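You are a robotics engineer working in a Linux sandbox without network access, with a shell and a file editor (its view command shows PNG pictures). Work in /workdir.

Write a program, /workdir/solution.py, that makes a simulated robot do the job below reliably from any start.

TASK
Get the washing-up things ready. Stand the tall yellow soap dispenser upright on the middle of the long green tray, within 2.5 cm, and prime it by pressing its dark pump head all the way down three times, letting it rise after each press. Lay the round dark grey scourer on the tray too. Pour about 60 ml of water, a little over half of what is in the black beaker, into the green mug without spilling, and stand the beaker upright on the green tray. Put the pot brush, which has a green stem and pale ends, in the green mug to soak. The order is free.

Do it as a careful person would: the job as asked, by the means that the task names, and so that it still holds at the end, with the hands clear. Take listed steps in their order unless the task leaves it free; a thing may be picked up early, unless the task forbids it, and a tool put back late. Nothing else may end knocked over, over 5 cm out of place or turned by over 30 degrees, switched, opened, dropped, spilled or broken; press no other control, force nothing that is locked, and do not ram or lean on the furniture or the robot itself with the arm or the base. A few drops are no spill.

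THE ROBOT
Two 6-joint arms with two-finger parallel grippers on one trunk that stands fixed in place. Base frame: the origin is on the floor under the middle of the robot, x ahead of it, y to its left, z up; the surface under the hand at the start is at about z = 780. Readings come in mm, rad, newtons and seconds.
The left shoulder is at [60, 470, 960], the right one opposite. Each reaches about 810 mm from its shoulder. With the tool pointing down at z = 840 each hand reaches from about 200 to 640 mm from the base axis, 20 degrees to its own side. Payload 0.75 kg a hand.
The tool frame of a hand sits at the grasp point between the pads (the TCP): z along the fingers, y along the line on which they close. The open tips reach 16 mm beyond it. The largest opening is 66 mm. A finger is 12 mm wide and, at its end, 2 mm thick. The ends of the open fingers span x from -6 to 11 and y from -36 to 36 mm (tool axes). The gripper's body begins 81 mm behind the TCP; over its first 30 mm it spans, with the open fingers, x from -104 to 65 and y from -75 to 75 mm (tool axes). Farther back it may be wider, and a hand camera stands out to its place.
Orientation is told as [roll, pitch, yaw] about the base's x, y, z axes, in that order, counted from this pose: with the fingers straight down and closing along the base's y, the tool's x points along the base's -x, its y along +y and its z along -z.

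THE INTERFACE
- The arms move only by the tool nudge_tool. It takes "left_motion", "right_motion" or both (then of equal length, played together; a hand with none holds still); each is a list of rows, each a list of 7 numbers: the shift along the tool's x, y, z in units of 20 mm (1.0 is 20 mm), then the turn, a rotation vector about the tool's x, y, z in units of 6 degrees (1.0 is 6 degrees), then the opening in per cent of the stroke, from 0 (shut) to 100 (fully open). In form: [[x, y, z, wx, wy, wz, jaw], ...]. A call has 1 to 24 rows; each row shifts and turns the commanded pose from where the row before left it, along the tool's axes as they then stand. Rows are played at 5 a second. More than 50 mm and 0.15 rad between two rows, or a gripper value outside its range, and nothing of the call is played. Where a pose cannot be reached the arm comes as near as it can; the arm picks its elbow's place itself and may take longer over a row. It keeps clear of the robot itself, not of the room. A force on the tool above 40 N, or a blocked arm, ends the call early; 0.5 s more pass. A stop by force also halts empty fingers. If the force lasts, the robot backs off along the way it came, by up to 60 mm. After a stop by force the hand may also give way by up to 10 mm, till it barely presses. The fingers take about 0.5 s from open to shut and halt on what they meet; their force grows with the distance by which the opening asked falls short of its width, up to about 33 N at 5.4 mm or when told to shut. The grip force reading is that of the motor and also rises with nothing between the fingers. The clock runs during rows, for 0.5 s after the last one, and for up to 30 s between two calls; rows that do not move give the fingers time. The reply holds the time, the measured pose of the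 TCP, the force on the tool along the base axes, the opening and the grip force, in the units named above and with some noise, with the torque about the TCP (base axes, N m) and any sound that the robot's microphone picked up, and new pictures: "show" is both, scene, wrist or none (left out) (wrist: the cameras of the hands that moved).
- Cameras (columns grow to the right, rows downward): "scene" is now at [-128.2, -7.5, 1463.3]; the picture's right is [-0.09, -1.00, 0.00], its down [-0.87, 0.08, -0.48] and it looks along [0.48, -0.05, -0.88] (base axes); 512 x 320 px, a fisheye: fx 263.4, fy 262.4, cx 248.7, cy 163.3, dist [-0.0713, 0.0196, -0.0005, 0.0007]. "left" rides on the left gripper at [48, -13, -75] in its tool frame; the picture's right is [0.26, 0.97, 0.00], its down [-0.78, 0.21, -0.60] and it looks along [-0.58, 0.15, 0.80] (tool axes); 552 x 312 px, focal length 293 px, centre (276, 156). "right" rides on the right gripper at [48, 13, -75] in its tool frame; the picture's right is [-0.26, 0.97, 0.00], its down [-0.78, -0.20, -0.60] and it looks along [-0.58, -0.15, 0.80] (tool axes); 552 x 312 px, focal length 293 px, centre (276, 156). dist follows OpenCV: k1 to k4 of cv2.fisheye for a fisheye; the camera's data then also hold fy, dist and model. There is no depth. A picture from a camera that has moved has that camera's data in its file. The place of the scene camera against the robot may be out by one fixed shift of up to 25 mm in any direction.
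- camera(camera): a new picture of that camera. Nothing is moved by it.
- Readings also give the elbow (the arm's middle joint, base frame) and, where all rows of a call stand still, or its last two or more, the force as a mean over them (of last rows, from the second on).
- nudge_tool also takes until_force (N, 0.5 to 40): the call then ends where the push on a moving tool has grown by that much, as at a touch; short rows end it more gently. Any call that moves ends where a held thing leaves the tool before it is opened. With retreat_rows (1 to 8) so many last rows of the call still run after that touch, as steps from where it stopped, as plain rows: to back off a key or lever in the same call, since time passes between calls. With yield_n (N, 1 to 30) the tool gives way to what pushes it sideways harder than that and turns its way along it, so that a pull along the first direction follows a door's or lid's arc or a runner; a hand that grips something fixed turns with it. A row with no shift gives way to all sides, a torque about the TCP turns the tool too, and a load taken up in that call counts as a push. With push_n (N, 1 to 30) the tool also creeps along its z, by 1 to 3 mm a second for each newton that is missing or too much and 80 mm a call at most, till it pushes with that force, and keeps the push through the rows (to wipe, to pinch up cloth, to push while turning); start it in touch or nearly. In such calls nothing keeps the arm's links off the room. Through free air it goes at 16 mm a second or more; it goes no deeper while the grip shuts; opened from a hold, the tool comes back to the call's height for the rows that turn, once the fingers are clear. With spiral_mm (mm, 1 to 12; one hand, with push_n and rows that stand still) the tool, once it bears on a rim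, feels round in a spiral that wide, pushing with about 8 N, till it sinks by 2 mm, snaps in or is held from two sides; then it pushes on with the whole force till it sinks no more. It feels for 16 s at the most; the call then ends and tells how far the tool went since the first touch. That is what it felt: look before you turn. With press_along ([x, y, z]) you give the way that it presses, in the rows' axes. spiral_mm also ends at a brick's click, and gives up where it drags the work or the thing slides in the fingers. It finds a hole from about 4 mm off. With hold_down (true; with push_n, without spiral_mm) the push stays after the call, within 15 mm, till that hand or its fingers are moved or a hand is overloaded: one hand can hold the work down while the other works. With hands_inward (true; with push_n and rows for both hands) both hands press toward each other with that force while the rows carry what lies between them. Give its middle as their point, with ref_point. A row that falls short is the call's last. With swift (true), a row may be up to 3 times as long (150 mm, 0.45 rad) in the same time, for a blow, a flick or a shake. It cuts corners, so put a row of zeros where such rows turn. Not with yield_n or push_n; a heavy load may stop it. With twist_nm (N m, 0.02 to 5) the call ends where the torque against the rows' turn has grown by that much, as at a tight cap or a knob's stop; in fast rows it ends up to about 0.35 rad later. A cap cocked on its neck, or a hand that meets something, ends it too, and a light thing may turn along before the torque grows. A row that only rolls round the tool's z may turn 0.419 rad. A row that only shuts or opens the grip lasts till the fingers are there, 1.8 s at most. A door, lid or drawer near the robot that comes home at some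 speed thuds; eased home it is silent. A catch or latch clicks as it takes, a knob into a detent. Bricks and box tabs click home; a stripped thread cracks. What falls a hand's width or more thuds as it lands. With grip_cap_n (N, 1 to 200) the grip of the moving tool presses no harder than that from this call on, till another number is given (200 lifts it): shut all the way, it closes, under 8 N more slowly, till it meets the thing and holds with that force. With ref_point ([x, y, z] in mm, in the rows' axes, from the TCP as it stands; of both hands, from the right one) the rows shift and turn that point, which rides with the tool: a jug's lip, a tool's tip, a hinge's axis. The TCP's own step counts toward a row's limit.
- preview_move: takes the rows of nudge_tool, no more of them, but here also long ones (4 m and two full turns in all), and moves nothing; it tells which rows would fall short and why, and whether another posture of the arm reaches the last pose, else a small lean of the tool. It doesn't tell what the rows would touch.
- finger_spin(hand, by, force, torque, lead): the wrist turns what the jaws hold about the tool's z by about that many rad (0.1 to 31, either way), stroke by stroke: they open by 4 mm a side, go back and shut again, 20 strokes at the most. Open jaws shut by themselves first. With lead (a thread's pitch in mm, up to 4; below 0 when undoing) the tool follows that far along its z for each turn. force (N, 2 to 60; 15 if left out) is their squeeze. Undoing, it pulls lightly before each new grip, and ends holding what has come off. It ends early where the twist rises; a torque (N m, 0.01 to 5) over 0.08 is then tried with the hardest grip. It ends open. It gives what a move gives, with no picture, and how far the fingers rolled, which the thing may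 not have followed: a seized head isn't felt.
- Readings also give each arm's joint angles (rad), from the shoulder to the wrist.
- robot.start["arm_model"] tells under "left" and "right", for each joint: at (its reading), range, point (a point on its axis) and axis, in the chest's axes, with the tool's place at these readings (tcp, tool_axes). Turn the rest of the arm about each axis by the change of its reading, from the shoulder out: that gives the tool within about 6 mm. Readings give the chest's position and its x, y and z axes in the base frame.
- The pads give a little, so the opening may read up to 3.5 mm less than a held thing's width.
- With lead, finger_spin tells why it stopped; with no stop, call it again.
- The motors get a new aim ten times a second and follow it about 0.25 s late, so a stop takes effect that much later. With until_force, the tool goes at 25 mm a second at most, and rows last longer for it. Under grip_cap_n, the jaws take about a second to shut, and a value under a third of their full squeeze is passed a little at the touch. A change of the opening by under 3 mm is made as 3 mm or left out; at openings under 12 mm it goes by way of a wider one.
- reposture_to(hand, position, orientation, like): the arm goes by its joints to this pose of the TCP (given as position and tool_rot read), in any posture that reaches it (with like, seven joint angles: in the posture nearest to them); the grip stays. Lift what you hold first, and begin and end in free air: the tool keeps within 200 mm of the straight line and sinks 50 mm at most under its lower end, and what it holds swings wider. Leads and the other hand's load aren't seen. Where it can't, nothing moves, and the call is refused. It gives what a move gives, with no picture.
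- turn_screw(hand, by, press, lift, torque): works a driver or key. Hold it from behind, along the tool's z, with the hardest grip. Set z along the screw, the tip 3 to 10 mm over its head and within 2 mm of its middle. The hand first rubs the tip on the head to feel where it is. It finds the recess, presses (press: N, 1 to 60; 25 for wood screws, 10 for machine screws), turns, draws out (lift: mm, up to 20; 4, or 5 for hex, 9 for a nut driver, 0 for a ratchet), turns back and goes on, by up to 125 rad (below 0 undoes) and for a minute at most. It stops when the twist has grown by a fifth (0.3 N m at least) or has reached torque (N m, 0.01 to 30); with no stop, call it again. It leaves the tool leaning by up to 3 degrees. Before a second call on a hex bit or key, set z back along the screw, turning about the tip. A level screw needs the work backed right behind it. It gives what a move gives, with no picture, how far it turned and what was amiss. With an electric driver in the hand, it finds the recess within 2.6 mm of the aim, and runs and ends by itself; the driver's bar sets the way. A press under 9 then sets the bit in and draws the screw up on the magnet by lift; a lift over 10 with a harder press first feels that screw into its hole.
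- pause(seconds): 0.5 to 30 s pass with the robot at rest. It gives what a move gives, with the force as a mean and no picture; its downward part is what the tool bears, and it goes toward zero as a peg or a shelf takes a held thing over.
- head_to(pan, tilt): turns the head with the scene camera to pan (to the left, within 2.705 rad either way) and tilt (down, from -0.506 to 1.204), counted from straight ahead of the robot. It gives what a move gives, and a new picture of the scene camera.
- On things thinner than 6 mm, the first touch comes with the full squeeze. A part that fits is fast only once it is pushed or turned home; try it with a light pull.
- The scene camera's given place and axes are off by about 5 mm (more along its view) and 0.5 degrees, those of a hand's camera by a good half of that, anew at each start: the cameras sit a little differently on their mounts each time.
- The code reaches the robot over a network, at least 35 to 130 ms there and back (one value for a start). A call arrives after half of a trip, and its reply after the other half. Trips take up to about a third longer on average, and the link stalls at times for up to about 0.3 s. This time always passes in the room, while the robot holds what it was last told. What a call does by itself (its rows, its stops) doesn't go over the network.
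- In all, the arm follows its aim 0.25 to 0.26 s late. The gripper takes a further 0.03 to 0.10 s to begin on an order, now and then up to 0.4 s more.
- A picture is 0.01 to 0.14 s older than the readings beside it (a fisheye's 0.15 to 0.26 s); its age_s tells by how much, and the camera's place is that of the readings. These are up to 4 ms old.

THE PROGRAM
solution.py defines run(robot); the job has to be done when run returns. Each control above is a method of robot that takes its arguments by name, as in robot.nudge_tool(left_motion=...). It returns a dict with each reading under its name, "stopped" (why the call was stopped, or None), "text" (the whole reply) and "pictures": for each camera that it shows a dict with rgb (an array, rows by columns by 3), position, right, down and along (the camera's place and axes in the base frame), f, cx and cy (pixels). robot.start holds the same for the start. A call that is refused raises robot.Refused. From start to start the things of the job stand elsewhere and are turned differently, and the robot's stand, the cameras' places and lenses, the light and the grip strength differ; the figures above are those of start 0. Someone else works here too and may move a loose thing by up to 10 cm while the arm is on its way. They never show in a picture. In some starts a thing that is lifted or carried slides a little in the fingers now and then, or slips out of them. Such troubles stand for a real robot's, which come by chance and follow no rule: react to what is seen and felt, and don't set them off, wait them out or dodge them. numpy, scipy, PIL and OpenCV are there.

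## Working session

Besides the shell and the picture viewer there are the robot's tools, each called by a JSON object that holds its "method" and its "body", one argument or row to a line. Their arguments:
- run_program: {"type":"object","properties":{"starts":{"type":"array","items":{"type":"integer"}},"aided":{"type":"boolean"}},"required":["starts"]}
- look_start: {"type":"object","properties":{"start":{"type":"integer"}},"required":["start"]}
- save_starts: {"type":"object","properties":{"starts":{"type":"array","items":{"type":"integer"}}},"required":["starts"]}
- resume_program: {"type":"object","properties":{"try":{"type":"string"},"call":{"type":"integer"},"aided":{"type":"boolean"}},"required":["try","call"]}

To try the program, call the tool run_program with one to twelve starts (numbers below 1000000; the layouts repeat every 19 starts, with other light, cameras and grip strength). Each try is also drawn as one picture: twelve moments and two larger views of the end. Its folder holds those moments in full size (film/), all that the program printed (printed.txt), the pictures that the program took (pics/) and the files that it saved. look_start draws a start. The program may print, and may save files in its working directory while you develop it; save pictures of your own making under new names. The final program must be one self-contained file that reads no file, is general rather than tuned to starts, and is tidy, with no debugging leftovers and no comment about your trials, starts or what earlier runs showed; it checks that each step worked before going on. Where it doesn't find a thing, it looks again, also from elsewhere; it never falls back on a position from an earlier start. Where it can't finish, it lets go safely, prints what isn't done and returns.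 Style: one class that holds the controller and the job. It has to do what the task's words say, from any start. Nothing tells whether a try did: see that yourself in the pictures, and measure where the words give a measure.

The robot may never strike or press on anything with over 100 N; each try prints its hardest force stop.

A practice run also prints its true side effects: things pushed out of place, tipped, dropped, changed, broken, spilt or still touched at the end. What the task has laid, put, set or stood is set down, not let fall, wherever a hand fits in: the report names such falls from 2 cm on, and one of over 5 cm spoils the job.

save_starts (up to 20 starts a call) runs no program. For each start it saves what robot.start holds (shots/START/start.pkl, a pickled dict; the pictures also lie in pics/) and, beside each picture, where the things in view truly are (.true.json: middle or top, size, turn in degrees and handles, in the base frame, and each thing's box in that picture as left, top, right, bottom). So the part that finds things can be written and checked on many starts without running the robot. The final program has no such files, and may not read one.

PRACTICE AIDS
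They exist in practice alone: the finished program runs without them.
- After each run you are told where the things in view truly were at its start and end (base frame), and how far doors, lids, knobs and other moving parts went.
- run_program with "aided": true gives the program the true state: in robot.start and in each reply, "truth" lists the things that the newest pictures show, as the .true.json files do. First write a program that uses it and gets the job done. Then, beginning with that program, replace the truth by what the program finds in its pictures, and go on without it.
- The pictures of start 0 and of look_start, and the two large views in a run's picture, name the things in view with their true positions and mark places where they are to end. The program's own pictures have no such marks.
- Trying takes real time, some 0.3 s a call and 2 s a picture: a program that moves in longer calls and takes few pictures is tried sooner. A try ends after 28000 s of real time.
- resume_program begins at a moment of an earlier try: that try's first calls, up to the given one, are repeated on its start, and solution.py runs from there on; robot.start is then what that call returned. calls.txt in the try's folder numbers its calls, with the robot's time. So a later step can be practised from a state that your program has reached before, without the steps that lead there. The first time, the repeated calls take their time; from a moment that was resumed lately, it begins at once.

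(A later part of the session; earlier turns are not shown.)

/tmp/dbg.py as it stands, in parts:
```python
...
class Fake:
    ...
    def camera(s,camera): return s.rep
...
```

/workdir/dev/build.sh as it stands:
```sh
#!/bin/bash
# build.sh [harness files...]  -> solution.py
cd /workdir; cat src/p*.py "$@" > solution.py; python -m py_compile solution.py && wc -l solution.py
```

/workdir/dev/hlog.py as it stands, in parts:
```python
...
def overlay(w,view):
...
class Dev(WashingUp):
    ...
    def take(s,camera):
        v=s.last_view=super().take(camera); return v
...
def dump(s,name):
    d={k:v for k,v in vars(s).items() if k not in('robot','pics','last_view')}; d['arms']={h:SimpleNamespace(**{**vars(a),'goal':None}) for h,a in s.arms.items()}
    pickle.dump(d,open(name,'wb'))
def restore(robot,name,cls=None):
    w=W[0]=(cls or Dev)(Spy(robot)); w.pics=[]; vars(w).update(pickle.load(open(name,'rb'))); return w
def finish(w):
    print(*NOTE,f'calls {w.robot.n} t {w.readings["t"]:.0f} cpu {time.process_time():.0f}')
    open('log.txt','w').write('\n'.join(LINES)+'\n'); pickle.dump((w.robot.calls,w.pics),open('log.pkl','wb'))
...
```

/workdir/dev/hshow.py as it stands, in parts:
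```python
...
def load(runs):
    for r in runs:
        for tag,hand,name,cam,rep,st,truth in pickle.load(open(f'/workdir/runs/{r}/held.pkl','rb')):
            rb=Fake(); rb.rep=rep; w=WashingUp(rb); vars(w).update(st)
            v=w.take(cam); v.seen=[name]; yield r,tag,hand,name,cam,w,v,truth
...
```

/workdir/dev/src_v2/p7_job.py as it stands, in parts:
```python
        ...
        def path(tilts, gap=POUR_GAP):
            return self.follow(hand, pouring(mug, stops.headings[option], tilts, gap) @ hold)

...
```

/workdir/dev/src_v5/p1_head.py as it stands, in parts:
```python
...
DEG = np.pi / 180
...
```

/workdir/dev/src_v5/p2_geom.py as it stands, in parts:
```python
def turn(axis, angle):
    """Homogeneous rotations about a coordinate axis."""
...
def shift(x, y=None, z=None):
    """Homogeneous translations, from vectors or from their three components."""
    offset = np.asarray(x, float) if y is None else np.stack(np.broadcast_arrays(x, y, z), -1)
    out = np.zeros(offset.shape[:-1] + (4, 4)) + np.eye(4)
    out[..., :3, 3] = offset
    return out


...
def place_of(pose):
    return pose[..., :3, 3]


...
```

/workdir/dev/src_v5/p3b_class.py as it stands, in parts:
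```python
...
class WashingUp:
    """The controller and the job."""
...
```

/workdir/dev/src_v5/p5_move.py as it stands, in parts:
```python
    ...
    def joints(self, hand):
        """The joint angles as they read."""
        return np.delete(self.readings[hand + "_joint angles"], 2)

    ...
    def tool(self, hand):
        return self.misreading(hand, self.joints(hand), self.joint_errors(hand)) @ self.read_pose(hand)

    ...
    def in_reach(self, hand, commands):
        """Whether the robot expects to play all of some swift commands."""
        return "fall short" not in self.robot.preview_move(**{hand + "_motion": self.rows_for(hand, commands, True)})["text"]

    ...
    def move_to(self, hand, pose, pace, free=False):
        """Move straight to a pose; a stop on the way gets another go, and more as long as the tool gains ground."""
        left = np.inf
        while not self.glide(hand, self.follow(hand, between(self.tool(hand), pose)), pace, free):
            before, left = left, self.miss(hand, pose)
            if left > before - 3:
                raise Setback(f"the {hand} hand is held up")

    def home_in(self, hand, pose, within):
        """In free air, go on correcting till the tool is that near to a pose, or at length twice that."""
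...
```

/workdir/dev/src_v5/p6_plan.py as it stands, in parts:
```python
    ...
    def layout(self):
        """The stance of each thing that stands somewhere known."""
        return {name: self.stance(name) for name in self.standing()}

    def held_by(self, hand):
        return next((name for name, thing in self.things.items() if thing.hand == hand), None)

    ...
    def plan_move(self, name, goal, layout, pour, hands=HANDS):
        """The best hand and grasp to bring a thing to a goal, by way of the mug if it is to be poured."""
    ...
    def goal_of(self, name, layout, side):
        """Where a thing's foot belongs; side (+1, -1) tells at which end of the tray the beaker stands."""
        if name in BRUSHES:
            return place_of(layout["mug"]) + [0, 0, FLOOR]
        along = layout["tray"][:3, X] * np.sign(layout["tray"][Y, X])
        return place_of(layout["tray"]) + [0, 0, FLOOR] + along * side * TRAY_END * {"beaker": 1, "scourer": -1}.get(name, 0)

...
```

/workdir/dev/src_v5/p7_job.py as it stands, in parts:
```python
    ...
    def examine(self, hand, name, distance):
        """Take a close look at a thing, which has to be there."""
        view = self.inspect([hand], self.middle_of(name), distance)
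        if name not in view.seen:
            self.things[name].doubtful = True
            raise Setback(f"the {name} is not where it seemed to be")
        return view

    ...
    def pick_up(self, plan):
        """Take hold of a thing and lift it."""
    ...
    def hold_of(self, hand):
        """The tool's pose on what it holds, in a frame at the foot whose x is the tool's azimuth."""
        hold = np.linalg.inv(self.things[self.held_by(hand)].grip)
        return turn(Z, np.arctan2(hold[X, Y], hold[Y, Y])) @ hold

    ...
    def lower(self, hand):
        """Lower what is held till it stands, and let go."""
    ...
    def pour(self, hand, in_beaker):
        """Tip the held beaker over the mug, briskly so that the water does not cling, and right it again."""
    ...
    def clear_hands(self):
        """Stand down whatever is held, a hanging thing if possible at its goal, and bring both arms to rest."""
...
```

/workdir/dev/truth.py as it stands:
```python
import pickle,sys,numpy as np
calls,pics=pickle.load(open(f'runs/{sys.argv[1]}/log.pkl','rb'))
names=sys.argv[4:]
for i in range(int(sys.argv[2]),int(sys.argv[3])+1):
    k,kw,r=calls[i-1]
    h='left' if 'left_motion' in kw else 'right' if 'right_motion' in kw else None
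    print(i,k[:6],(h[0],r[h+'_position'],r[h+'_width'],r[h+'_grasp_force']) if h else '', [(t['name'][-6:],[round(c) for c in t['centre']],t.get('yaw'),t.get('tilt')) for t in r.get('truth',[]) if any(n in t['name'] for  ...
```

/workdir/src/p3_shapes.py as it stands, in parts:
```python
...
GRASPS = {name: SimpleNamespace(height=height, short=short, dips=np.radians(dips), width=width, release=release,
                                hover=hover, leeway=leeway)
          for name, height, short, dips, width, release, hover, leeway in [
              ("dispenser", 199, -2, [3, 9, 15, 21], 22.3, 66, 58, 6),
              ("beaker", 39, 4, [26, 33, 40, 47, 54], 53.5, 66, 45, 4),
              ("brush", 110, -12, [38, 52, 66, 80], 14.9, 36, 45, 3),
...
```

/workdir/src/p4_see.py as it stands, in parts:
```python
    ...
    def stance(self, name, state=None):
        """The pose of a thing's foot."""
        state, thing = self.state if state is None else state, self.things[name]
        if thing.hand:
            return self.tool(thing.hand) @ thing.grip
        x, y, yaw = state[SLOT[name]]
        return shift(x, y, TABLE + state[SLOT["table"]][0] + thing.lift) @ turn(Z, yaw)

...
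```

```bash
cd /workdir; python dev/truth.py 055_start32 100 116 beaker | cut -c1-170; python dev/truth.py 055_start35 27 46 beaker | cut -c1-170; cat > dev/pourerr.py <<'E'
# for every pour in the given runs: true tilt vs believed tilt at the look just before the swift call, and the water outcome
import sys,glob,pickle,re,numpy as np
sys.path.insert(0,'/workdir'); src=''.join(open(f).read() for f in sorted(glob.glob('/workdir/src/p*.py'))); exec(src)
for run in sorted(sum([glob.glob(f'/workdir/runs/{a}*') for a in sys.argv[1:]],[])):
    try: calls,pics=pickle.load(open(run+'/log.pkl','rb'))
    except Exception: continue
    log=open(run+'/log.txt').read().split('\n')
    for i,(k,kw,r) in enumerate(calls):
        if k=='nudge_tool' and kw.get('swift'):
            p=[x for x in pics if x[0]<=i][-1]; n,cam,rep,read,state,doubt,things=p
            w=WashingUp(SimpleNamespace(start=read)); w.state=state; w.things={a:SimpleNamespace(**b) for a,b in things.items()}
            h=w.things['beaker'].hand; st=w.stance('beaker'); est=np.arccos(st[2,2])/DEG
            tr=[t.get('tilt') for t in rep.get('truth',[]) if t['name']=='beaker']
            head=np.arctan2(st[1,2],st[0,2]); tl=w.tool(h); side=np.arcsin(np.cross([0,0,1],[np.cos(head),np.sin(head),0])@tl[:3,0]*0+np.array([np.cos(head),np.sin(head),0])@tl[:3,1])/DEG
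            w0=[l for l in log if 'water beaker' in l and int(l.split()[0])<=i][-1].split()[-1]; w1=[l for l in log if 'water mug' in l and int(l.split()[0])>i][:1]
            hold=w.hold_of(h)
            print(run[14:],i,h[0],'dip %.0f side %.0f est %.1f true %s'%(np.arcsin(-hold[2,2])/DEG,side,est,tr),'beaker',w0,'mug',w1[0].split()[-1] if w1 else None,'w',read[h+'_width'],'F',read[h+'_grasp_force'],'q',(w.joints(h)/DEG).round())
E
export OMP_NUM_THREADS=1 OPENBLAS_NUM_THREADS=1; python dev/pourerr.py 041 054 055
```

```text
100 nudge_ ('l', [397.4, 260.9, 822.5], 54.4, 20.9) [('beaker', [396, 254, 823], -167.0, 0)]
101 nudge_ ('l', [397.0, 259.8, 857.3], 54.1, 20.3) [('beaker', [395, 254, 857], -166.0, 4)]
102 camera  [('beaker', [395, 254, 857], -166.0, 4)]
103 nudge_ ('l', [443.9, 188.6, 863.9], 54.1, 20.6) [('beaker', [441, 184, 863], 179.0, 7)]
104 nudge_ ('l', [453.3, 103.1, 859.7], 54.1, 20.5) [('beaker', [450, 101, 857], 161.0, 4)]
105 camera  [('beaker', [450, 101, 857], 161.0, 4)]
106 nudge_ ('l', [453.0, 103.2, 922.5], 54.1, 20.4) [('beaker', [450, 101, 919], 161.0, 4)]
107 nudge_ ('l', [436.1, 83.1, 928.4], 54.1, 20.5) [('beaker', [434, 82, 923], 161.0, 12)]
108 nudge_ ('l', [420.2, 60.7, 936.4], 54.1, 19.9) [('beaker', [420, 61, 931], 159.0, 28)]
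109 camera  [('beaker', [420, 61, 931], 159.0, 28)]
27 nudge_ ('l', [375.3, 158.7, 825.7], 54.2, 23.4) [('beaker', [370, 154, 823], 103.0, 0)]
28 nudge_ ('l', [374.1, 162.2, 856.6], 54.2, 24.5) [('beaker', [370, 157, 854], 104.0, 0)]
29 camera  [('beaker', [370, 157, 854], 104.0, 0)]
30 nudge_ ('l', [248.9, 105.4, 861.1], 53.8, 23.0) [('beaker', [246, 101, 859], 113.0, 3)]
31 nudge_ ('l', [251.8, -5.7, 858.2], 53.6, 21.8) [('beaker', [250, -10, 856], 123.0, 5)]
32 camera  [('beaker', [250, -11, 856], 123.0, 5)]
33 nudge_ ('r', [310.6, -92.9, 1048.1], 66.0, 0.1) [('beaker', [251, -11, 856], 123.0, 5)]
34 camera  [('beaker', [251, -11, 856], 123.0, 5)]
35 nudge_ ('r', [292.0, -467.4, 1178.9], 66.0, 0.1) [('beaker', [251, -11, 856], 123.0, 5)]
36 camera  [('beaker', [251, -11, 856], 123.0, 5)]
37 nudge_ ('l', [254.7, -6.9, 916.8], 53.6, 22.7) [('beaker', [253, -12, 916], 123.0, 5)]
38 nudge_ ('l', [279.8, -1.6, 926.7], 53.6, 22.2) [('beaker', [278, -6, 925], 123.0, 11)]
39 nudge_ ('l', [303.6, 5.5, 934.6], 53.6, 22.2) [('beaker', [302, 2, 933], 121.0, 27)]
40 camera  [('beaker', [302, 2, 932], 121.0, 27)]
041_start22 168 l dip 26 side 1 est 32.2 true [32] beaker 111.8 mug 56.8 w 54.4 F 32.8 q [ 43.  27.  82.  34.  64. -87.]
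041_start23 119 l dip 26 side -21 est 32.4 true [32] beaker 111.4 mug 61.1 w 54.2 F 26.3 q [ 38.  39.  63.  29.  57. -88.]
041_start24 102 l dip 40 side -21 est 31.4 true [31] beaker 113.0 mug 57.5 w 54.0 F 33.4 q [ 58.  42.  54.  22.  64. -80.]
041_start25 37 l dip 40 side -0 est 32.3 true [32] beaker 112.3 mug 54.6 w 54.8 F 32.7 q [ 63.  34.  65. -21.  76.  85.]
041_start26 100 r dip 54 side 22 est 31.9 true [32] beaker 112.6 mug 61.9 w 54.4 F 30.4 q [ 57.   4. 112. -16.  65.  36.]
041_start27 36 l dip 40 side -0 est 32.6 true [33] beaker 110.8 mug 58.4 w 55.4 F 28.4 q [ 61.  24.  83. -16.  71.  94.]
041_start30 36 r dip 26 side -22 est 32.8 true [33] beaker 110.6 mug 60.8 w 55.2 F 31.0 q [ 65.   9. 112. -47.  52. 114.]
041_start33 76 r dip 40 side -0 est 31.8 true [32] beaker 112.0 mug 59.4 w 56.0 F 33.5 q [ 61.  30.  72. -18.  77.  91.]
054_start19 108 l dip 33 side -21 est 31.8 true [32] beaker 113.3 mug 59.6 w 55.0 F 29.4 q [ 49.  33.  71.  31.  59. -88.]
054_start20 38 l dip 33 side 21 est 31.2 true [31] beaker 113.2 mug 54.8 w 54.5 F 25.0 q [ 65.  31.  74. -25.  56.  94.]
054_start21 109 l dip 40 side 0 est 32.3 true [32] beaker 111.3 mug 59.7 w 55.1 F 32.7 q [ 48.  31.  71.  17.  74. -87.]
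054_start23 73 l dip 26 side -21 est 31.8 true [32] beaker 112.3 mug 60.3 w 54.2 F 27.3 q [ 38.  39.  64.  30.  57. -88.]
054_start28 113 l dip 33 side -0 est 31.5 true [29] beaker 112.9 mug 53.4 w 53.8 F 28.1 q [ 41.  20.  91.  31.  70. -96.]
054_start29 109 l dip 26 side -21 est 32.5 true [35] beaker 111.7 mug 65.4 w 55.4 F 31.1 q [ 45.  37.  66.  30.  54. -84.]
054_start31 99 l dip 40 side -21 est 30.8 true [31] beaker 113.9 mug 55.5 w 55.1 F 24.3 q [ 46.  43.  52.  15.  69. -79.]
054_start33 72 r dip 40 side -0 est 31.9 true [32] beaker 112.4 mug 59.5 w 55.4 F 33.1 q [ 61.  31.  72. -18.  76.  91.]
055_start32 110 l dip 26 side 0 est 32.1 true [28] beaker 111.8 mug 47.9 w 54.1 F 19.9 q [ 37.  37.  63.  34.  78. -91.]
055_start32 159 l dip 26 side 0 est 49.1 true [41] beaker 66.6 mug 51.9 w 53.4 F 19.3 q [ 43.  39.  59.  16.  79. -81.]
055_start34 121 l dip 40 side -21 est 32.7 true [33] beaker 111.7 mug 59.8 w 54.9 F 32.4 q [ 43.  41.  55.  17.  68. -85.]
055_start35 41 l dip 47 side -0 est 31.7 true [27] beaker 112.7 mug 45.0 w 53.6 F 22.2 q [ 66.  35.  62. -10.  81.  81.]
055_start35 169 l dip 26 side 1 est 48.9 true [49] beaker 69.1 mug 62.8 w 54.2 F 23.5 q [ 47.  31.  74.  16.  72. -76.]
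055_start36 77 l dip 26 side -20 est 32.4 true [33] beaker 111.0 mug 59.0 w 54.8 F 32.8 q [ 51.  40.  61.  29.  55. -76.]
055_start37 38 l dip 40 side 21 est 31.6 true [32] beaker 113.8 mug 59.9 w 54.0 F 33.0 q [ 61.  42.  53. -16.  67.  82.]
055_start38 108 l dip 40 side -21 est 32.6 true [33] beaker 111.1 mug 60.2 w 55.7 F 21.3 q [ 52.  34.  67.  21.  61. -81.]
055_start39 75 l dip 33 side -21 est 31.8 true [32] beaker 112.8 mug 59.6 w 55.5 F 33.1 q [ 39.  31.  74.  33.  57. -90.]
055_start40 140 l dip 47 side 0 est 32.3 true [32] beaker 112.0 mug 60.0 w 54.7 F 33.0 q [ 51.  32.  69.  10.  75. -82.]
055_start41 113 l dip 40 side 0 est 31.8 true [32] beaker 113.1 mug 61.1 w 54.4 F 23.1 q [ 47.  33.  67.  19.  75. -85.]
055_start42 77 l dip 26 side -21 est 30.8 true [31] beaker 113.9 mug 58.3 w 54.2 F 31.2 q [ 38.  40.  62.  31.  57. -88.]Traceback (most recent call last):
  File "/workdir/dev/truth.py", line 7, in <module>
    print(i,k[:6],(h[0],r[h+'_position'],r[h+'_width'],r[h+'_grasp_force']) if h else '', [(t['name'][-6:],[round(c) for c in t['centre']],t.get('yaw'),t.get('tilt')) for t in r.get('truth',[]) if any(n in t['name'] for n in names)])
                        ~^^^^^^^^^^^^^^^
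KeyError: 'left_position'
Traceback (most recent call last):
  File "/workdir/dev/truth.py", line 7, in <module>
    print(i,k[:6],(h[0],r[h+'_position'],r[h+'_width'],r[h+'_grasp_force']) if h else '', [(t['name'][-6:],[round(c) for c in t['centre']],t.get('yaw'),t.get('tilt')) for t in r.get('truth',[]) if any(n in t['name'] for n in names)])
                        ~^^^^^^^^^^^^^^^
KeyError: 'left_position'
```

```bash
cd /workdir; cat dev/hres.py; cat dev/res.json; cat dev/mont.py | head -20; ls runs/055_start32/st runs/055_start35/st; ls runs/041_start22/ov | head -80 | tr '\n' ' '
```

```text
import json
def run(robot):
    cfg=json.load(open('/workdir/dev/res.json')); w=restore(robot,cfg['state'])
    try:
        try: exec(cfg.get('code',''),globals(),dict(w=w))
        except Setback as e: print('setback',e)
        if cfg.get('run',True): w.run()
    except Exception: LOG(traceback.format_exc()); print(traceback.format_exc()[-600:])
    finally: finish(w)
{"state":"/workdir/runs/041_start33/st/167_put_down.pkl","code":"a=w.arms['left']; w.things['dispenser'].hand=None; a.trim=a.bare_trim; LOG('trim',a.trim/DEG)\nw.set_jaw('left',66)\nw.move_to('left',w.tool('left')@shift(0,0,-65),9); w.move_to('left',shift(0,100,150)@w.tool('left'),20); w.move_to('left',shift(-50,100,0)@w.tool('left'),20)\nLOG('cmd-meas',(a.command-w.joints('left'))/DEG); w.assume('left',a.command);LOG('cmd-meas',(a.command-w.joints('left'))/DEG)\nw.move_to('left',shift(50,-100,0)@w.tool('left'),20); w.move_to('left',shift(-50,100,0)@w.tool('left'),20)","run":false}
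import sys,cv2,numpy as np
def mont(files,out,cols=3,s=1.0,gamma=1.0):
    ims=[]
    for f in files:
        im=cv2.imread(f) if isinstance(f,str) else f.copy()
        im=(255*(im/255.)**gamma).astype(np.uint8)
        c=np.zeros((320,552,3),np.uint8); c[:im.shape[0],:im.shape[1]]=im[:320,:552]
        c=cv2.resize(c,None,fx=s,fy=s,interpolation=cv2.INTER_CUBIC if s>1 else cv2.INTER_AREA)
        if isinstance(f,str): cv2.putText(c,f.split('/')[-1][:-4],(4,14),0,0.5,(255,255,0),1)
        ims.append(c)
    while len(ims)%cols: ims.append(ims[0]*0)
    cv2.imwrite(out,np.vstack([np.hstack(ims[i:i+cols]) for i in range(0,len(ims),cols)]))
if __name__=='__main__':
    mont(sys.argv[3:],'/workdir/m0.png',int(sys.argv[1]),float(sys.argv[2]))
runs/055_start32/st:
102_pour.pkl
112_put_down.pkl
12_take_stock.pkl
132_take_stock.pkl
142_pick_up.pkl
151_pour.pkl
162_put_down.pkl
17_pick_up.pkl
181_take_stock.pkl
189_pick_up.pkl
204_take_stock.pkl
212_pick_up.pkl
218_take_stock.pkl
223_pick_up.pkl
234_take_stock.pkl
239_pick_up.pkl
250_take_stock.pkl
255_pick_up.pkl
266_take_stock.pkl
26_put_down.pkl
271_pick_up.pkl
281_take_stock.pkl
286_pick_up.pkl
297_take_stock.pkl
340_take_stock.pkl
46_take_stock.pkl
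51_pick_up.pkl
62_put_down.pkl
85_take_stock.pkl
92_pick_up.pkl

runs/055_start35/st:
102_take_stock.pkl
107_pick_up.pkl
121_put_down.pkl
12_take_stock.pkl
145_take_stock.pkl
152_pick_up.pkl
161_pour.pkl
172_put_down.pkl
191_take_stock.pkl
199_pick_up.pkl
19_pick_up.pkl
209_put_down.pkl
235_take_stock.pkl
277_take_stock.pkl
29_pour.pkl
43_put_down.pkl
65_take_stock.pkl
73_pick_up.pkl
82_put_down.pkl
004_scene.jpg 008_left.jpg 011_right.jpg 013_scene.jpg 015_left.jpg 017_left.jpg 019_left.jpg 021_scene.jpg 022_left.jpg 026_left.jpg 030_scene.jpg 033_scene.jpg 047_scene.jpg 049_right.jpg 051_right.jpg 053_scene.jpg 054_right.jpg 056_right.jpg 060_scene.jpg 063_scene.jpg 081_scene.jpg 083_left.jpg 085_left.jpg 088_scene.jpg 089_left.jpg 091_left.jpg 097_scene.jpg 112_scene.jpg 114_left.jpg 116_left.jpg 119_scene.jpg 120_left.jpg 122_left.jpg 126_scene.jpg 129_scene.jpg 145_scene.jpg 147_left.jpg 149_left.jpg 151_left.jpg 154_scene.jpg 155_left.jpg 158_left.jpg 162_scene.jpg 164_scene.jpg 167_scene.jpg 173_scene.jpg 190_scene.jpg 192_left.jpg 195_right.jpg 197_right.jpg 199_scene.jpg 200_right.jpg 202_right.jpg 206_scene.jpg 209_scene.jpg 227_scene.jpg 229_left.jpg 232_scene.jpg 271_scene.jpg 
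```

```bash
cd /workdir; cat > dev/hswing.py <<'E'

# data: the hand's own picture of the held beaker at lift, before and after the pour
def _snap(s,hand,tag):
    v=s.take(hand); v.seen=['beaker']; os.makedirs('sw',exist_ok=True); cv2.imwrite(f'sw/{s.robot.n:03d}_{tag}.jpg',overlay(s,v),[1,92])
    pickle.dump((hand,s.robot.last,s.readings,s.state.copy(),{n:dict(vars(t)) for n,t in s.things.items()},dict(s.wood),dict(s.robot.truth)),open(f'sw/{s.robot.n:03d}_{tag}.pkl','wb'))
def _home(s,hand,pose,within):
    if s.held_by(hand)=='beaker' and within==8: _snap(s,hand,'grasp')
    return WashingUp.home_in(s,hand,pose,within)
def _reach(s,hand,c):
    _snap(s,hand,'pour'); return WashingUp.in_reach(s,hand,c)
def _lower(s,hand):
    if s.held_by(hand)=='beaker': _snap(s,hand,'lower')
    return _old_lower(s,hand)
_old_lower=Dev.lower; Dev.home_in=_home; Dev.in_reach=_reach; Dev.lower=_lower
E
cat > dev/res.json <<'E'
{"state":"/workdir/runs/055_start32/st/92_pick_up.pkl","code":"p=w.plan_move('beaker',w.goal_of('beaker',w.layout(),1),w.layout(),True,['left']); w.pick_up(p); w.pour('left',111.8); _snap(w,'left','after')","run":false}
E
dev/build.sh dev/hlog.py dev/hswing.py dev/hres.py
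```

```text
1759 solution.py
```

{"method": "resume_program", "body": {
  "try": "055_start32",
  "call": 92,
  "aided": true
}}

```text
start 32: the program ran to its end; ended at 172 s after 24 calls; force stops 0; side effects: cup black is still touched; picture: runs/056_start32/film.png
truly, at the start (base frame, mm): soap dispenser middle [518.0, 232.0, 887.0], turned -137.0 degrees; sponge tray middle [581.0, 19.0, 788.0], turned -104.0 degrees; soap pump middle [506.0, 245.0, 1024.0], slid to -0.0 (shut 0.0, open 14.0); steel scourer middle [355.0, -93.0, 793.0], turned -85.0 degrees; beaker middle [395.0, 254.0, 823.0], turned -168.0 degrees; tea mug middle [390.0, 34.0, 828.0], turned 103.0 degrees; pot brush middle [387.0, -260.0, 839.0], turned 106.0 degrees; small pot middle [350.0, -750.0, 818.0], turned -90.0 degrees
truly, at the end (base frame, mm): soap dispenser middle [574.0, 21.0, 891.0], turned -151.0 degrees; sponge tray middle [582.0, 20.0, 788.0], turned -104.0 degrees; soap pump middle [565.0, 36.0, 1028.0], slid to -0.0 (shut 0.0, open 14.0); steel scourer middle [566.0, -49.0, 797.0], turned -97.0 degrees; beaker middle [450.0, 101.0, 921.0], turned 162.0 degrees; tea mug middle [390.0, 34.0, 828.0], turned 103.0 degrees; pot brush middle [387.0, -260.0, 839.0], turned 106.0 degrees; table stove knob middle [686.0, -35.0, 822.0], turned to 0.0 degrees (shut 0.0, open 150.0); chilli pouch middle [580.0, -190.0, 790.0], turned 0.0 degrees; kelp pouch middle [580.0, -190.0, 783.0], turned 0.0 degrees; steel rice bowl middle [545.0, 435.0, 808.0], turned -90.0 degrees; table stove middle [830.0, 97.0, 837.0], turned -90.0 degrees; cartridge cover middle [830.0, -27.0, 870.0], turned to -0.0 degrees (shut 0.0, open 115.0); water jug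 middle [350.0, 510.0, 845.0], turned -90.0 degrees; long spoon middle [695.0, -198.0, 783.0], turned -90.0 degrees
truly, parts that move: soap pump slides from 0 (shut) to 14 (open) mm: -0 at the start, -0 to -0 on the way, -0 at the end; table stove knob turns from 0 (shut) to 150 (open) degrees: 0 at the start, 0 to 0 on the way, 0 at the end; cartridge lock lever slides from 0 (shut) to 28 (open) mm: 27.7 at the start, 27.7 to 27.7 on the way, 27.7 at the end; cartridge cover turns from 0 (shut) to 115 (open) degrees: -0 at the start, -0 to -0 on the way, -0 at the end; sesame mill crank turns from 0 (shut) to 360 (open) degrees: -0 at the start, -0 to -0 on the way, -0 at the end; rice cooker lid turns from 0 (shut) to 100 (open) degrees: -0 at the start, -0 to -0 on the way, -0 at the end
calls 24 t 172 cpu 4
```

```bash
cd /workdir; ls runs/056_start32/sw; grep -E "TRUE|jaw|glide" runs/056_start32/log.txt | cut -c1-150; python dev/mont.py 3 0.9 runs/056_start32/sw/*.jpg
```

```text
010_grasp.jpg
010_grasp.pkl
020_pour.jpg
020_pour.pkl
024_after.jpg
024_after.pkl
  2  glide l 2 at [393. 319. 850.] miss [ 0.3  1.3 -1.4] q [  -5.   27.  122.   71.   69. -145.] w 65.9
  5  glide l 3 at [390. 290. 837.] miss [-1.8  0.5 -0.9] q [   0.   29.  123.   76.   67. -146.] w 65.9
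  6  glide l 1 at [391. 289. 837.] miss [-1.3 -0.5 -1.3] q [   0.   29.  123.   76.   67. -146.] w 65.9
  8  glide l 3 at [393. 259. 825.] miss [ 2.5 -0.   1.6] q [   5.   32.  122.   82.   64. -148.] w 65.9
  9  jaw l 0 54.6
 11  glide l 3 at [393. 259. 859.] miss [-0.2  0.1 -0. ] q [   5.   25.  123.   80.   64. -143.] w 54.2
 14  glide l 1 at [446. 106. 860.] miss [-1.7  1.   0.1] q [  24.   52.   67.   63.   85. -118.] w 54.2
 16  glide l 5 at [447. 105. 918.] miss [-0.7 -0.3 -1.7] q [  24.   47.   65.   63.   89. -111.] w 54.2
 18  glide l 10 at [416.  63. 931.] miss [-0.8 -0.1 -1. ] q [ 37.  38.  63.  34.  78. -91.] w 54.2
 23   TRUE beaker in hand [ 0.4 -0.6  2.3] tilt 8.9 w 53.8 z 97.5
 23  glide l 10 at [448. 106. 919.] miss [ 0.5  0.1 -0.3] q [  24.   47.   65.   63.   88. -112.] w 53.8
```

View /workdir/m0.png

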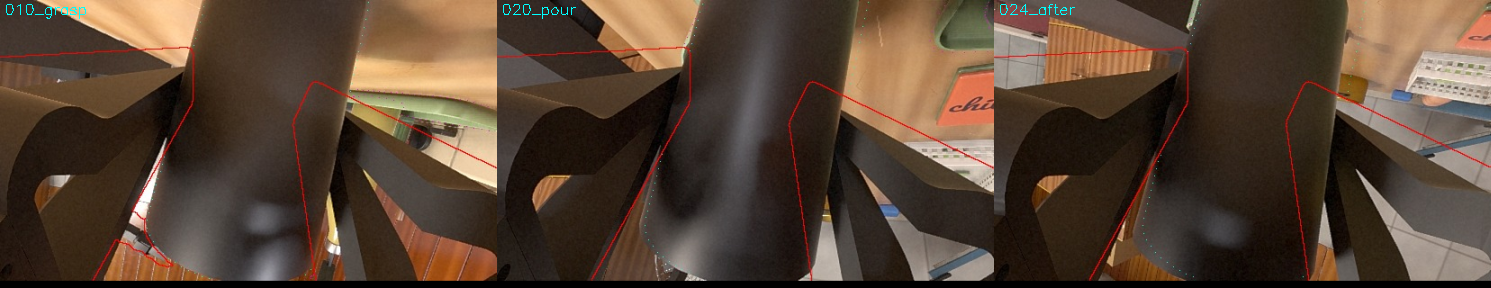

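```bash
cd /workdir; cat > dev/hsw2.py <<'E'

def swing_test(w,hand,variants):
    g=GRASPS['beaker']
    for short,height,dip in variants:
        g.short,g.height,g.dips=short,height,np.radians([dip])
        try:
            w.examine(hand,'beaker',270)
            p=w.plan_move('beaker',place_of(w.stance('beaker')),w.layout(),False,[hand]); w.pick_up(p)
            t0=w.tool(hand); w0=w.arms[hand].width; out=[]
            def tilt(): w.robot.camera(camera='scene'); return w.robot.truth['beaker'].get('tilt',0)-np.arccos(min(1,w.stance('beaker')[2,2]))/DEG
            w.move_to(hand,shift(0,0,50)@t0,18); w.move_to(hand,shift(0,0,20)@t0,18)
            w.move_to(hand,shift(0,0,20)@t0@turn(Y,20*DEG),12); out.append(tilt())
            w.move_to(hand,shift(0,0,20)@t0@turn(Y,34*DEG),12); w.robot.pause(seconds=3); out.append(tilt())
            w1=w.readings[hand+'_width']; F=w.readings[hand+'_grasp_force']
            w.move_to(hand,t0,12); w.lower(hand)
            print(f'short {short} h {height} dip {dip} w {w0:.1f}->{w1:.1f} F {F:.0f} swing',np.round(out,1))
        except Setback as e:
            print(short,height,dip,'setback',e); w.clear_hands()
    NOTE.clear()
E
cat > dev/res.json <<'E'
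{"state":"/workdir/runs/055_start32/st/92_pick_up.pkl","code":"swing_test(w,'left',[(4,39,26),(8,39,26),(0,39,26),(11,39,26),(4,46,26),(8,46,26),(4,33,26),(4,39,40),(8,39,40),(8,46,40),(4,39,26),(8,39,26)])","run":false}
E
dev/build.sh dev/hlog.py dev/hsw2.py dev/hres.py
```

```text
1764 solution.py
```

{"method": "resume_program", "body": {
  "try": "055_start32",
  "call": 92,
  "aided": true
}}

```text
start 32: the program ran to its end; ended at 462 s after 228 calls; force stops 2, the hardest at 40 N; side effects: cup black is still touched; picture: runs/057_start32/film.png
truly, at the start (base frame, mm): soap dispenser middle [518.0, 232.0, 887.0], turned -137.0 degrees; sponge tray middle [581.0, 19.0, 788.0], turned -104.0 degrees; soap pump middle [506.0, 245.0, 1024.0], slid to -0.0 (shut 0.0, open 14.0); steel scourer middle [355.0, -93.0, 793.0], turned -85.0 degrees; beaker middle [395.0, 254.0, 823.0], turned -168.0 degrees; tea mug middle [390.0, 34.0, 828.0], turned 103.0 degrees; pot brush middle [387.0, -260.0, 839.0], turned 106.0 degrees; small pot middle [350.0, -750.0, 818.0], turned -90.0 degrees
truly, at the end (base frame, mm): soap dispenser middle [574.0, 21.0, 891.0], turned -151.0 degrees; sponge tray middle [582.0, 20.0, 788.0], turned -104.0 degrees; soap pump middle [565.0, 36.0, 1028.0], slid to -0.0 (shut 0.0, open 14.0); steel scourer middle [566.0, -49.0, 797.0], turned -97.0 degrees; beaker middle [359.0, 249.0, 824.0], turned -160.0 degrees; tea mug middle [390.0, 34.0, 828.0], turned 103.0 degrees; pot brush middle [387.0, -260.0, 839.0], turned 106.0 degrees; steel rice bowl middle [545.0, 435.0, 808.0], turned -90.0 degrees; water jug middle [359.0, 535.0, 845.0], turned -80.0 degrees; rice measure middle [540.0,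 570.0, 815.0], turned -90.0 degrees; cartridge lock lever middle [683.0, 11.0, 806.0], slid to 27.7 (shut 0.0, open 28.0); table stove knob middle [686.0, -35.0, 822.0], turned to 0.0 degrees (shut 0.0, open 150.0)
truly, parts that move: soap pump slides from 0 (shut) to 14 (open) mm: -0 at the start, -0 to -0 on the way, -0 at the end; cartridge lock lever slides from 0 (shut) to 28 (open) mm: 27.7 at the start, 27.7 to 27.7 on the way, 27.7 at the end; table stove knob turns from 0 (shut) to 150 (open) degrees: 0 at the start, 0 to 0 on the way, 0 at the end
4 39 26 setback the beaker is not between the fingers
short 8 h 39 dip 26 w 55.7->55.7 F 21 swing [0.2 0. ]
short 0 h 39 dip 26 w 54.1->54.1 F 21 swing [ 0.1 -0. ]
short 11 h 39 dip 26 w 55.7->55.5 F 21 swing [0.2 0.1]
short 4 h 46 dip 26 w 55.4->55.4 F 21 swing [ 0.  -0.8]
8 46 26 setback the beaker has slid in the fingers
4 33 26 setback the beaker has not come to stand
setback the beaker has not come to stand
slid:bea@170:28 slid:bea@171:25 slid:bea@221:11 stop@224:stopped in r stop@227:stopped in r calls 228 t 462 cpu 16
```

```bash
cd /workdir; sed -n '1,22p' runs/057_start32/log.txt | cut -c1-170; echo ...; awk '$1>=160' runs/057_start32/log.txt | cut -c1-190 | grep -v "look"; python - <<'E'
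import pickle
calls,pics=pickle.load(open('/workdir/runs/057_start32/log.pkl','rb'))
p=None
for i,(k,kw,r) in enumerate(calls,1):
    for t in r.get('truth',[]):
        if t['name']=='water jug':
            if p!=t['centre']: print(i,t['centre'],t['yaw'],t.get('size'))
            p=t['centre']
E
```

```text
  0 EXAMINE left beaker
  1  glide l 1 at [308. 285. 982.] miss [-0.3  0.7  0.4] q [ 37.  -9. 115.   1.  70.   8.] w 65.9
  2 look left tra 0.91/0.6 dis 0.73/0.5 bea 0.71/1.0 sco 0.76/0.5  | 
  2 PICK_UP beaker left cost 0.1 dip 26
  4  glide l 2 at [370. 313. 853.] miss [ 1.5 -0.5  1.4] q [  -2.   18.  144.  100.   58. -157.] w 65.9
  5 look scene tra 0.95/0.7 dis 0.78/1.0 mug 0.84/0.9 bea 0.65/0.9 bru 0.83/1.0 sco 0.79/0.8  | 
  6 look left tra 0.75/0.4 mug 0.78/0.3 bea 0.80/0.7  | 
  7  glide l 3 at [380. 287. 841.] miss [ 1.8 -0.6  2.5] q [   3.   22.  141.  108.   57. -160.] w 65.9
  8  glide l 1 at [379. 287. 840.] miss [ 0.7 -0.9  2.1] q [   3.   22.  141.  107.   57. -159.] w 65.9
  9  glide l 1 at [379. 287. 840.] miss [ 0.2 -1.   1.6] q [   3.   22.  141.  107.   57. -159.] w 65.9
 10 look left tra!0.55/0.2 mug 0.74/0.3 bea 0.87/0.6  | 
 11  glide l 3 at [385. 261. 815.] miss [-4.8  2.  -7.6] q [   9.   28.  138.  114.   56. -161.] w 65.9
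 11 SETBACK in pick_up the beaker is not between the fingers
 11 LET_GO left
 12  jaw l 66.0 65.9
 13  glide l 6 at [363. 318. 842.] miss [-2.4  2.8 -2.3] q [  -3.   20.  145.  101.   58. -157.] w 65.9
 15  glide l 2 at [ 290.  472. 1176.] miss [-0.3  2.2 -4.2] q [ -1. -20.  88.   1. 112.   4.] w 65.9
 15 EXAMINE left beaker
 16  glide l 1 at [308. 287. 973.] miss [-1.3  2.1 -8.1] q [ 36.  -8. 115.   1.  70.   8.] w 65.9
 17 look left tra 0.89/0.6 dis 0.80/0.5 bea 0.68/1.0 sco 0.68/0.5  | 
 17 PICK_UP beaker left cost 0.1 dip 26
 19  glide l 2 at [369. 320. 853.] miss [ 1.   3.2 -0.8] q [  -4.   18.  144.   99.   58. -156.] w 65.9
...
160  glide l 2 at [308. 281. 979.] miss [-2.2  1.3 -1.8] q [ 37.  -8. 114.   1.  71.   8.] w 65.9
161 PICK_UP beaker left cost 0.1 dip 26
163  glide l 2 at [368. 313. 861.] miss [-0.2  1.3  1.2] q [  -3.   16.  144.   99.   58. -155.] w 65.9
166  glide l 3 at [377. 284. 847.] miss [-0.8 -0.9  0.3] q [   4.   20.  142.  106.   56. -157.] w 65.9
168  glide l 3 at [389. 256. 832.] miss [0.2 0.1 0.1] q [  10.   25.  138.  113.   55. -159.] w 65.9
169  jaw l 0 55.5
170   TRUE beaker in hand [ -4.   -1.  -27.9] tilt 2.3 w 59.2 z 7.5
170 SETBACK in pick_up the beaker has slid in the fingers
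170 SET_ASIDE left
170 PUT_DOWN left
171   TRUE beaker in hand [ 0.3  0.2 24.8] tilt 1.2 w 59.2 z 40.5
171  glide l 2 at [346. 255. 899.] miss [-2.2  0.7 -1.9] q [  16.    2.  151.  121.   45. -150.] w 59.2
171 CONFIRM left
173  glide l 2 at [346. 254. 883.] miss [-2.2  0.  -1.2] q [  16.    7.  151.  125.   48. -156.] w 59.2
173 LOWER left
182  sink [5.2, 4.6, 3.5, 3.6, 5.5, 1.0, 0.1, 0.8, 0.7] drift [  2.8  -3.1 -25. ] z 1.9 F [-12.5, 3.3, 25.1]
183 LET_GO left
184  jaw l 66 65.9
185  glide l 6 at [315. 304. 888.] miss [-1.6 -0.9  1.5] q [   3.    1.  159.  112.   53. -155.] w 65.9
187  glide l 1 at [ 290.  469. 1181.] miss [-0.5 -1.5  1.5] q [  0. -21.  87.   1. 112.   4.] w 65.9
187 EXAMINE left beaker
188  glide l 1 at [267. 284. 979.] miss [-2.4  0.8 -2.2] q [ 42. -14. 121.   1.  71.   9.] w 65.9
189 PICK_UP beaker left cost 0.2 dip 26
191  glide l 2 at [343. 312. 844.] miss [ 0.2  1.7 -1.1] q [  -4.   21.  139.   83.   63. -155.] w 65.9
194  glide l 3 at [345. 283. 832.] miss [ 0.4  0.5 -0.2] q [   1.   25.  138.   89.   62. -157.] w 65.9
196  glide l 3 at [347. 253. 816.] miss [-0.4  0.9 -0.4] q [   8.   28.  137.   96.   60. -160.] w 65.9
197  jaw l 0 54.7
198  glide l 3 at [345. 253. 851.] miss [-2.3  0.6  0.1] q [   8.   20.  138.   92.   59. -152.] w 54.7
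200  glide l 5 at [344. 253. 899.] miss [-0.9  0.2 -1.9] q [   8.   10.  138.   86.   60. -140.] w 54.7
201  glide l 3 at [343. 253. 870.] miss [-1.6 -0.4 -0.8] q [   8.   16.  138.   90.   60. -148.] w 54.7
202  glide l 6 at [343. 252. 872.] miss [-1.5 -1.   0.2] q [  16.    7.  135.   69.   43. -120.] w 54.7
204  glide l 5 at [343. 252. 871.] miss [-1.5 -0.7  0. ] q [ 23.   4. 130.  44.  38. -91.] w 54.7
208  glide l 10 at [345. 254. 849.] miss [-0.1  0.6 -2.7] q [   8.   21.  138.   92.   59. -152.] w 53.9
208 LOWER left
221   TRUE beaker in hand [-1.8  2.1 10.3] tilt -1.2 w 52.2 z 0.5
224   STOP stopped in row 1 (left hand): the force on the tool passed its limit at 40 N (the readings are from after the stop); the commanded pose is now the measured one []
225  sink [5.6, 5.3, 3.2, 4.1, 3.6, 4.2, 3.2, 2.1, 1.4, 0.9, 1.8, 2.8, 4.6, 2.1, 3.7] drift [  5.8  -2.3 -47.6] z -15.2 F [-8.2, 1.2, 3.5]
225 SETBACK in lower the beaker has not come to stand
225 SET_ASIDE left
225 LOWER left
227   STOP stopped in row 1 (left hand): the force on the tool passed its limit at 40 N (the readings are from after the stop); the commanded pose is now the measured one []
228  sink [-0.4] drift [4.  0.5 1.1] z -14.1 F [-7.1, 0.8, 3.9]
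228 SETBACK in lower the beaker has not come to stand
228 SETBACK in set_aside the beaker has not come to stand
1 [350.0, 510.0, 845.0] -90.0 [145.0, 99.0, 130.0]
4 [350.0, 508.0, 845.0] -87.0 [145.0, 99.0, 130.0]
7 [352.0, 500.0, 847.0] -84.0 [145.0, 99.0, 130.0]
11 [358.0, 493.0, 849.0] -77.0 [145.0, 99.0, 130.0]
12 [358.0, 493.0, 848.0] -77.0 [145.0, 99.0, 130.0]
13 [359.0, 535.0, 845.0] -80.0 [145.0, 99.0, 130.0]
```

```bash
cd /workdir
cat > dev/hsw2.py <<'E'

def swing_test(w,hand,short,height,side=1):
    g=GRASPS['beaker']; p=w.plan_move('beaker',w.goal_of('beaker',w.layout(),side),w.layout(),True,[hand])
    p.grasp=shift(0,0,height-g.height)@p.grasp@shift(0,0,g.short-short); g.short,g.height=short,height
    w.pick_up(p)
    t0=w.tool(hand); w0=w.arms[hand].width; out=[]
    def tilt(): w.robot.camera(camera='scene'); return w.robot.truth['beaker'].get('tilt',0)-np.arccos(min(1,w.stance('beaker')[2,2]))/DEG
    w.move_to(hand,shift(30,-60,50)@t0,18); w.move_to(hand,shift(0,0,20)@t0,18)
    w.move_to(hand,shift(0,0,20)@t0@turn(Y,20*DEG),12); out.append(tilt())
    w.move_to(hand,shift(0,0,20)@t0@turn(Y,34*DEG),12); w.robot.pause(seconds=3); out.append(tilt())
    w1=w.readings[hand+'_width']; F=w.readings[hand+'_grasp_force']
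    print(f'short {short} h {height} dip {np.arcsin(-p.grasp[2,2])/DEG:.0f} w {w0:.1f}->{w1:.1f} F {F:.0f} swing',np.round(out,1))
    NOTE.clear()
def run(robot):
    import json
    q=json.load(open('/workdir/dev/queue.json')); job=q.pop(0); json.dump(q,open('/workdir/dev/queue.json','w'))
    w=restore(robot,job[0]); swing_test(w,*job[1:]); finish(w)
E
python - <<'E'
import json
a='/workdir/runs/055_start32/st/92_pick_up.pkl'; b='/workdir/runs/055_start35/st/19_pick_up.pkl'
json.dump([[a,'left',8,39],[a,'left',4,46],[a,'left',8,45],[b,'left',4,39],[b,'left',8,39],[b,'left',4,46]],open('/workdir/dev/queue.json','w'))
E
dev/build.sh dev/hlog.py dev/hsw2.py
```

```text
1752 solution.py
```

{"method": "resume_program", "body": {
  "try": "055_start32",
  "call": 92,
  "aided": true
}}

```text
start 32: the program ran to its end; ended at 165 s after 17 calls; force stops 0; side effects: cup black is still touched; picture: runs/058_start32/film.png
truly, at the start (base frame, mm): soap dispenser middle [518.0, 232.0, 887.0], turned -137.0 degrees; sponge tray middle [581.0, 19.0, 788.0], turned -104.0 degrees; soap pump middle [506.0, 245.0, 1024.0], slid to -0.0 (shut 0.0, open 14.0); steel scourer middle [355.0, -93.0, 793.0], turned -85.0 degrees; beaker middle [395.0, 254.0, 823.0], turned -168.0 degrees; tea mug middle [390.0, 34.0, 828.0], turned 103.0 degrees; pot brush middle [387.0, -260.0, 839.0], turned 106.0 degrees; small pot middle [350.0, -750.0, 818.0], turned -90.0 degrees
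truly, at the end (base frame, mm): soap dispenser middle [574.0, 21.0, 891.0], turned -151.0 degrees; sponge tray middle [582.0, 20.0, 788.0], turned -104.0 degrees; soap pump middle [565.0, 36.0, 1028.0], slid to -0.0 (shut 0.0, open 14.0); steel scourer middle [566.0, -49.0, 797.0], turned -97.0 degrees; beaker middle [394.0, 255.0, 876.0], turned -170.0 degrees; tea mug middle [390.0, 34.0, 828.0], turned 103.0 degrees; pot brush middle [387.0, -260.0, 839.0], turned 106.0 degrees; steel rice bowl middle [545.0, 435.0, 808.0], turned -90.0 degrees; water jug middle [350.0, 510.0, 845.0], turned -90.0 degrees; rice measure middle [540.0, 570.0, 815.0], turned -90.0 degrees; cartridge lock lever middle [683.0, 11.0, 806.0], slid to 27.7 (shut 0.0, open 28.0); table stove knob middle [686.0, -35.0, 822.0], turned to 0.0 degrees (shut 0.0, open 150.0); rice cooker middle [785.0, 480.0, 857.0], turned -90.0 degrees
truly, parts that move: soap pump slides from 0 (shut) to 14 (open) mm: -0 at the start, -0 to -0 on the way, -0 at the end; cartridge lock lever slides from 0 (shut) to 28 (open) mm: 27.7 at the start, 27.7 to 27.7 on the way, 27.7 at the end; rice cooker lid turns from 0 (shut) to 100 (open) degrees: -0 at the start, -0 to -0 on the way, -0 at the end; table stove knob turns from 0 (shut) to 150 (open) degrees: 0 at the start, 0 to 0 on the way, 0 at the end
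short 8 h 39 dip 26 w 54.7->54.7 F 21 swing [-0.2  0. ]
calls 17 t 161 cpu 2
```

```bash
cd /workdir; python - <<'E'
import json
b='/workdir/runs/055_start35/st/19_pick_up.pkl'
json.dump([[b,'left',4,39],[b,'left',8,39],[b,'left',8,42]],open('/workdir/dev/queue.json','w'))
E
```

```text
(no output)
```

{"method": "resume_program", "body": {
  "try": "055_start35",
  "call": 19,
  "aided": true
}}

```text
start 35: the program ran to its end; ended at 54 s after 17 calls; force stops 0; side effects: cup black is still touched; picture: runs/059_start35/film.png
truly, at the start (base frame, mm): soap dispenser middle [488.0, 276.0, 887.0], turned -60.0 degrees; sponge tray middle [534.0, 25.0, 788.0], turned -118.0 degrees; soap pump middle [473.0, 267.0, 1024.0], slid to -0.0 (shut 0.0, open 14.0); steel scourer middle [465.0, -319.0, 793.0], turned -103.0 degrees; beaker middle [370.0, 154.0, 823.0], turned 103.0 degrees; tea mug middle [344.0, 0.0, 828.0], turned -107.0 degrees; pot brush middle [386.0, -209.0, 839.0], turned -37.0 degrees; water jug middle [350.0, 460.0, 845.0], turned -90.0 degrees; rice measure middle [540.0, 520.0, 815.0], turned -90.0 degrees; steel rice bowl middle [545.0, 385.0, 808.0], turned -90.0 degrees
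truly, at the end (base frame, mm): soap dispenser middle [488.0, 276.0, 887.0], turned -60.0 degrees; sponge tray middle [534.0, 25.0, 788.0], turned -118.0 degrees; soap pump middle [473.0, 267.0, 1024.0], slid to -0.0 (shut 0.0, open 14.0); steel scourer middle [465.0, -319.0, 793.0], turned -103.0 degrees; beaker middle [368.0, 157.0, 875.0], turned 97.0 degrees; tea mug middle [344.0, 0.0, 828.0], turned -107.0 degrees; pot brush middle [386.0, -209.0, 839.0], turned -37.0 degrees; steel rice bowl middle [545.0, 385.0, 808.0], turned -90.0 degrees; water jug middle [350.0, 460.0, 845.0], turned -90.0 degrees; table stove knob middle [686.0, -85.0, 822.0], turned to 0.0 degrees (shut 0.0, open 150.0); rice measure middle [540.0, 520.0, 815.0], turned -90.0 degrees
truly, parts that move: soap pump slides from 0 (shut) to 14 (open) mm: -0 at the start, -0 to -0 on the way, -0 at the end; table stove knob turns from 0 (shut) to 150 (open) degrees: 0 at the start, 0 to 0 on the way, 0 at the end; rice cooker cook key slides from 0 (shut) to 2 (open) mm: -0 at the start, -0 to -0 on the way, -0 at the end; cartridge lock lever slides from 0 (shut) to 28 (open) mm: 27.7 at the start, 27.7 to 27.7 on the way, 27.7 at the end
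short 4 h 39 dip 47 w 54.4->54.0 F 23 swing [-3.3 -3.3]
calls 17 t 50 cpu 2
```

{"method": "resume_program", "body": {
  "try": "055_start35",
  "call": 19,
  "aided": true
}}

```text
start 35: the program ran to its end; ended at 54 s after 17 calls; force stops 0; side effects: cup black is still touched; picture: runs/060_start35/film.png
truly, at the start (base frame, mm): soap dispenser middle [488.0, 276.0, 887.0], turned -60.0 degrees; sponge tray middle [534.0, 25.0, 788.0], turned -118.0 degrees; soap pump middle [473.0, 267.0, 1024.0], slid to -0.0 (shut 0.0, open 14.0); steel scourer middle [465.0, -319.0, 793.0], turned -103.0 degrees; beaker middle [370.0, 154.0, 823.0], turned 103.0 degrees; tea mug middle [344.0, 0.0, 828.0], turned -107.0 degrees; pot brush middle [386.0, -209.0, 839.0], turned -37.0 degrees; water jug middle [350.0, 460.0, 845.0], turned -90.0 degrees; rice measure middle [540.0, 520.0, 815.0], turned -90.0 degrees; steel rice bowl middle [545.0, 385.0, 808.0], turned -90.0 degrees
truly, at the end (base frame, mm): soap dispenser middle [488.0, 276.0, 887.0], turned -60.0 degrees; sponge tray middle [534.0, 25.0, 788.0], turned -118.0 degrees; soap pump middle [473.0, 267.0, 1024.0], slid to -0.0 (shut 0.0, open 14.0); steel scourer middle [465.0, -319.0, 793.0], turned -103.0 degrees; beaker middle [367.0, 155.0, 873.0], turned 100.0 degrees; tea mug middle [344.0, 0.0, 828.0], turned -107.0 degrees; pot brush middle [386.0, -209.0, 839.0], turned -37.0 degrees; steel rice bowl middle [545.0, 385.0, 808.0], turned -90.0 degrees; water jug middle [350.0, 460.0, 845.0], turned -90.0 degrees; table stove knob middle [686.0, -85.0, 822.0], turned to 0.0 degrees (shut 0.0, open 150.0); rice measure middle [540.0, 520.0, 815.0], turned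 -90.0 degrees
truly, parts that move: soap pump slides from 0 (shut) to 14 (open) mm: -0 at the start, -0 to -0 on the way, -0 at the end; cartridge lock lever slides from 0 (shut) to 28 (open) mm: 27.7 at the start, 27.7 to 27.7 on the way, 27.7 at the end; table stove knob turns from 0 (shut) to 150 (open) degrees: 0 at the start, 0 to 0 on the way, 0 at the end
short 8 h 39 dip 47 w 54.6->54.6 F 24 swing [-0.2  0. ]
calls 17 t 50 cpu 2
```

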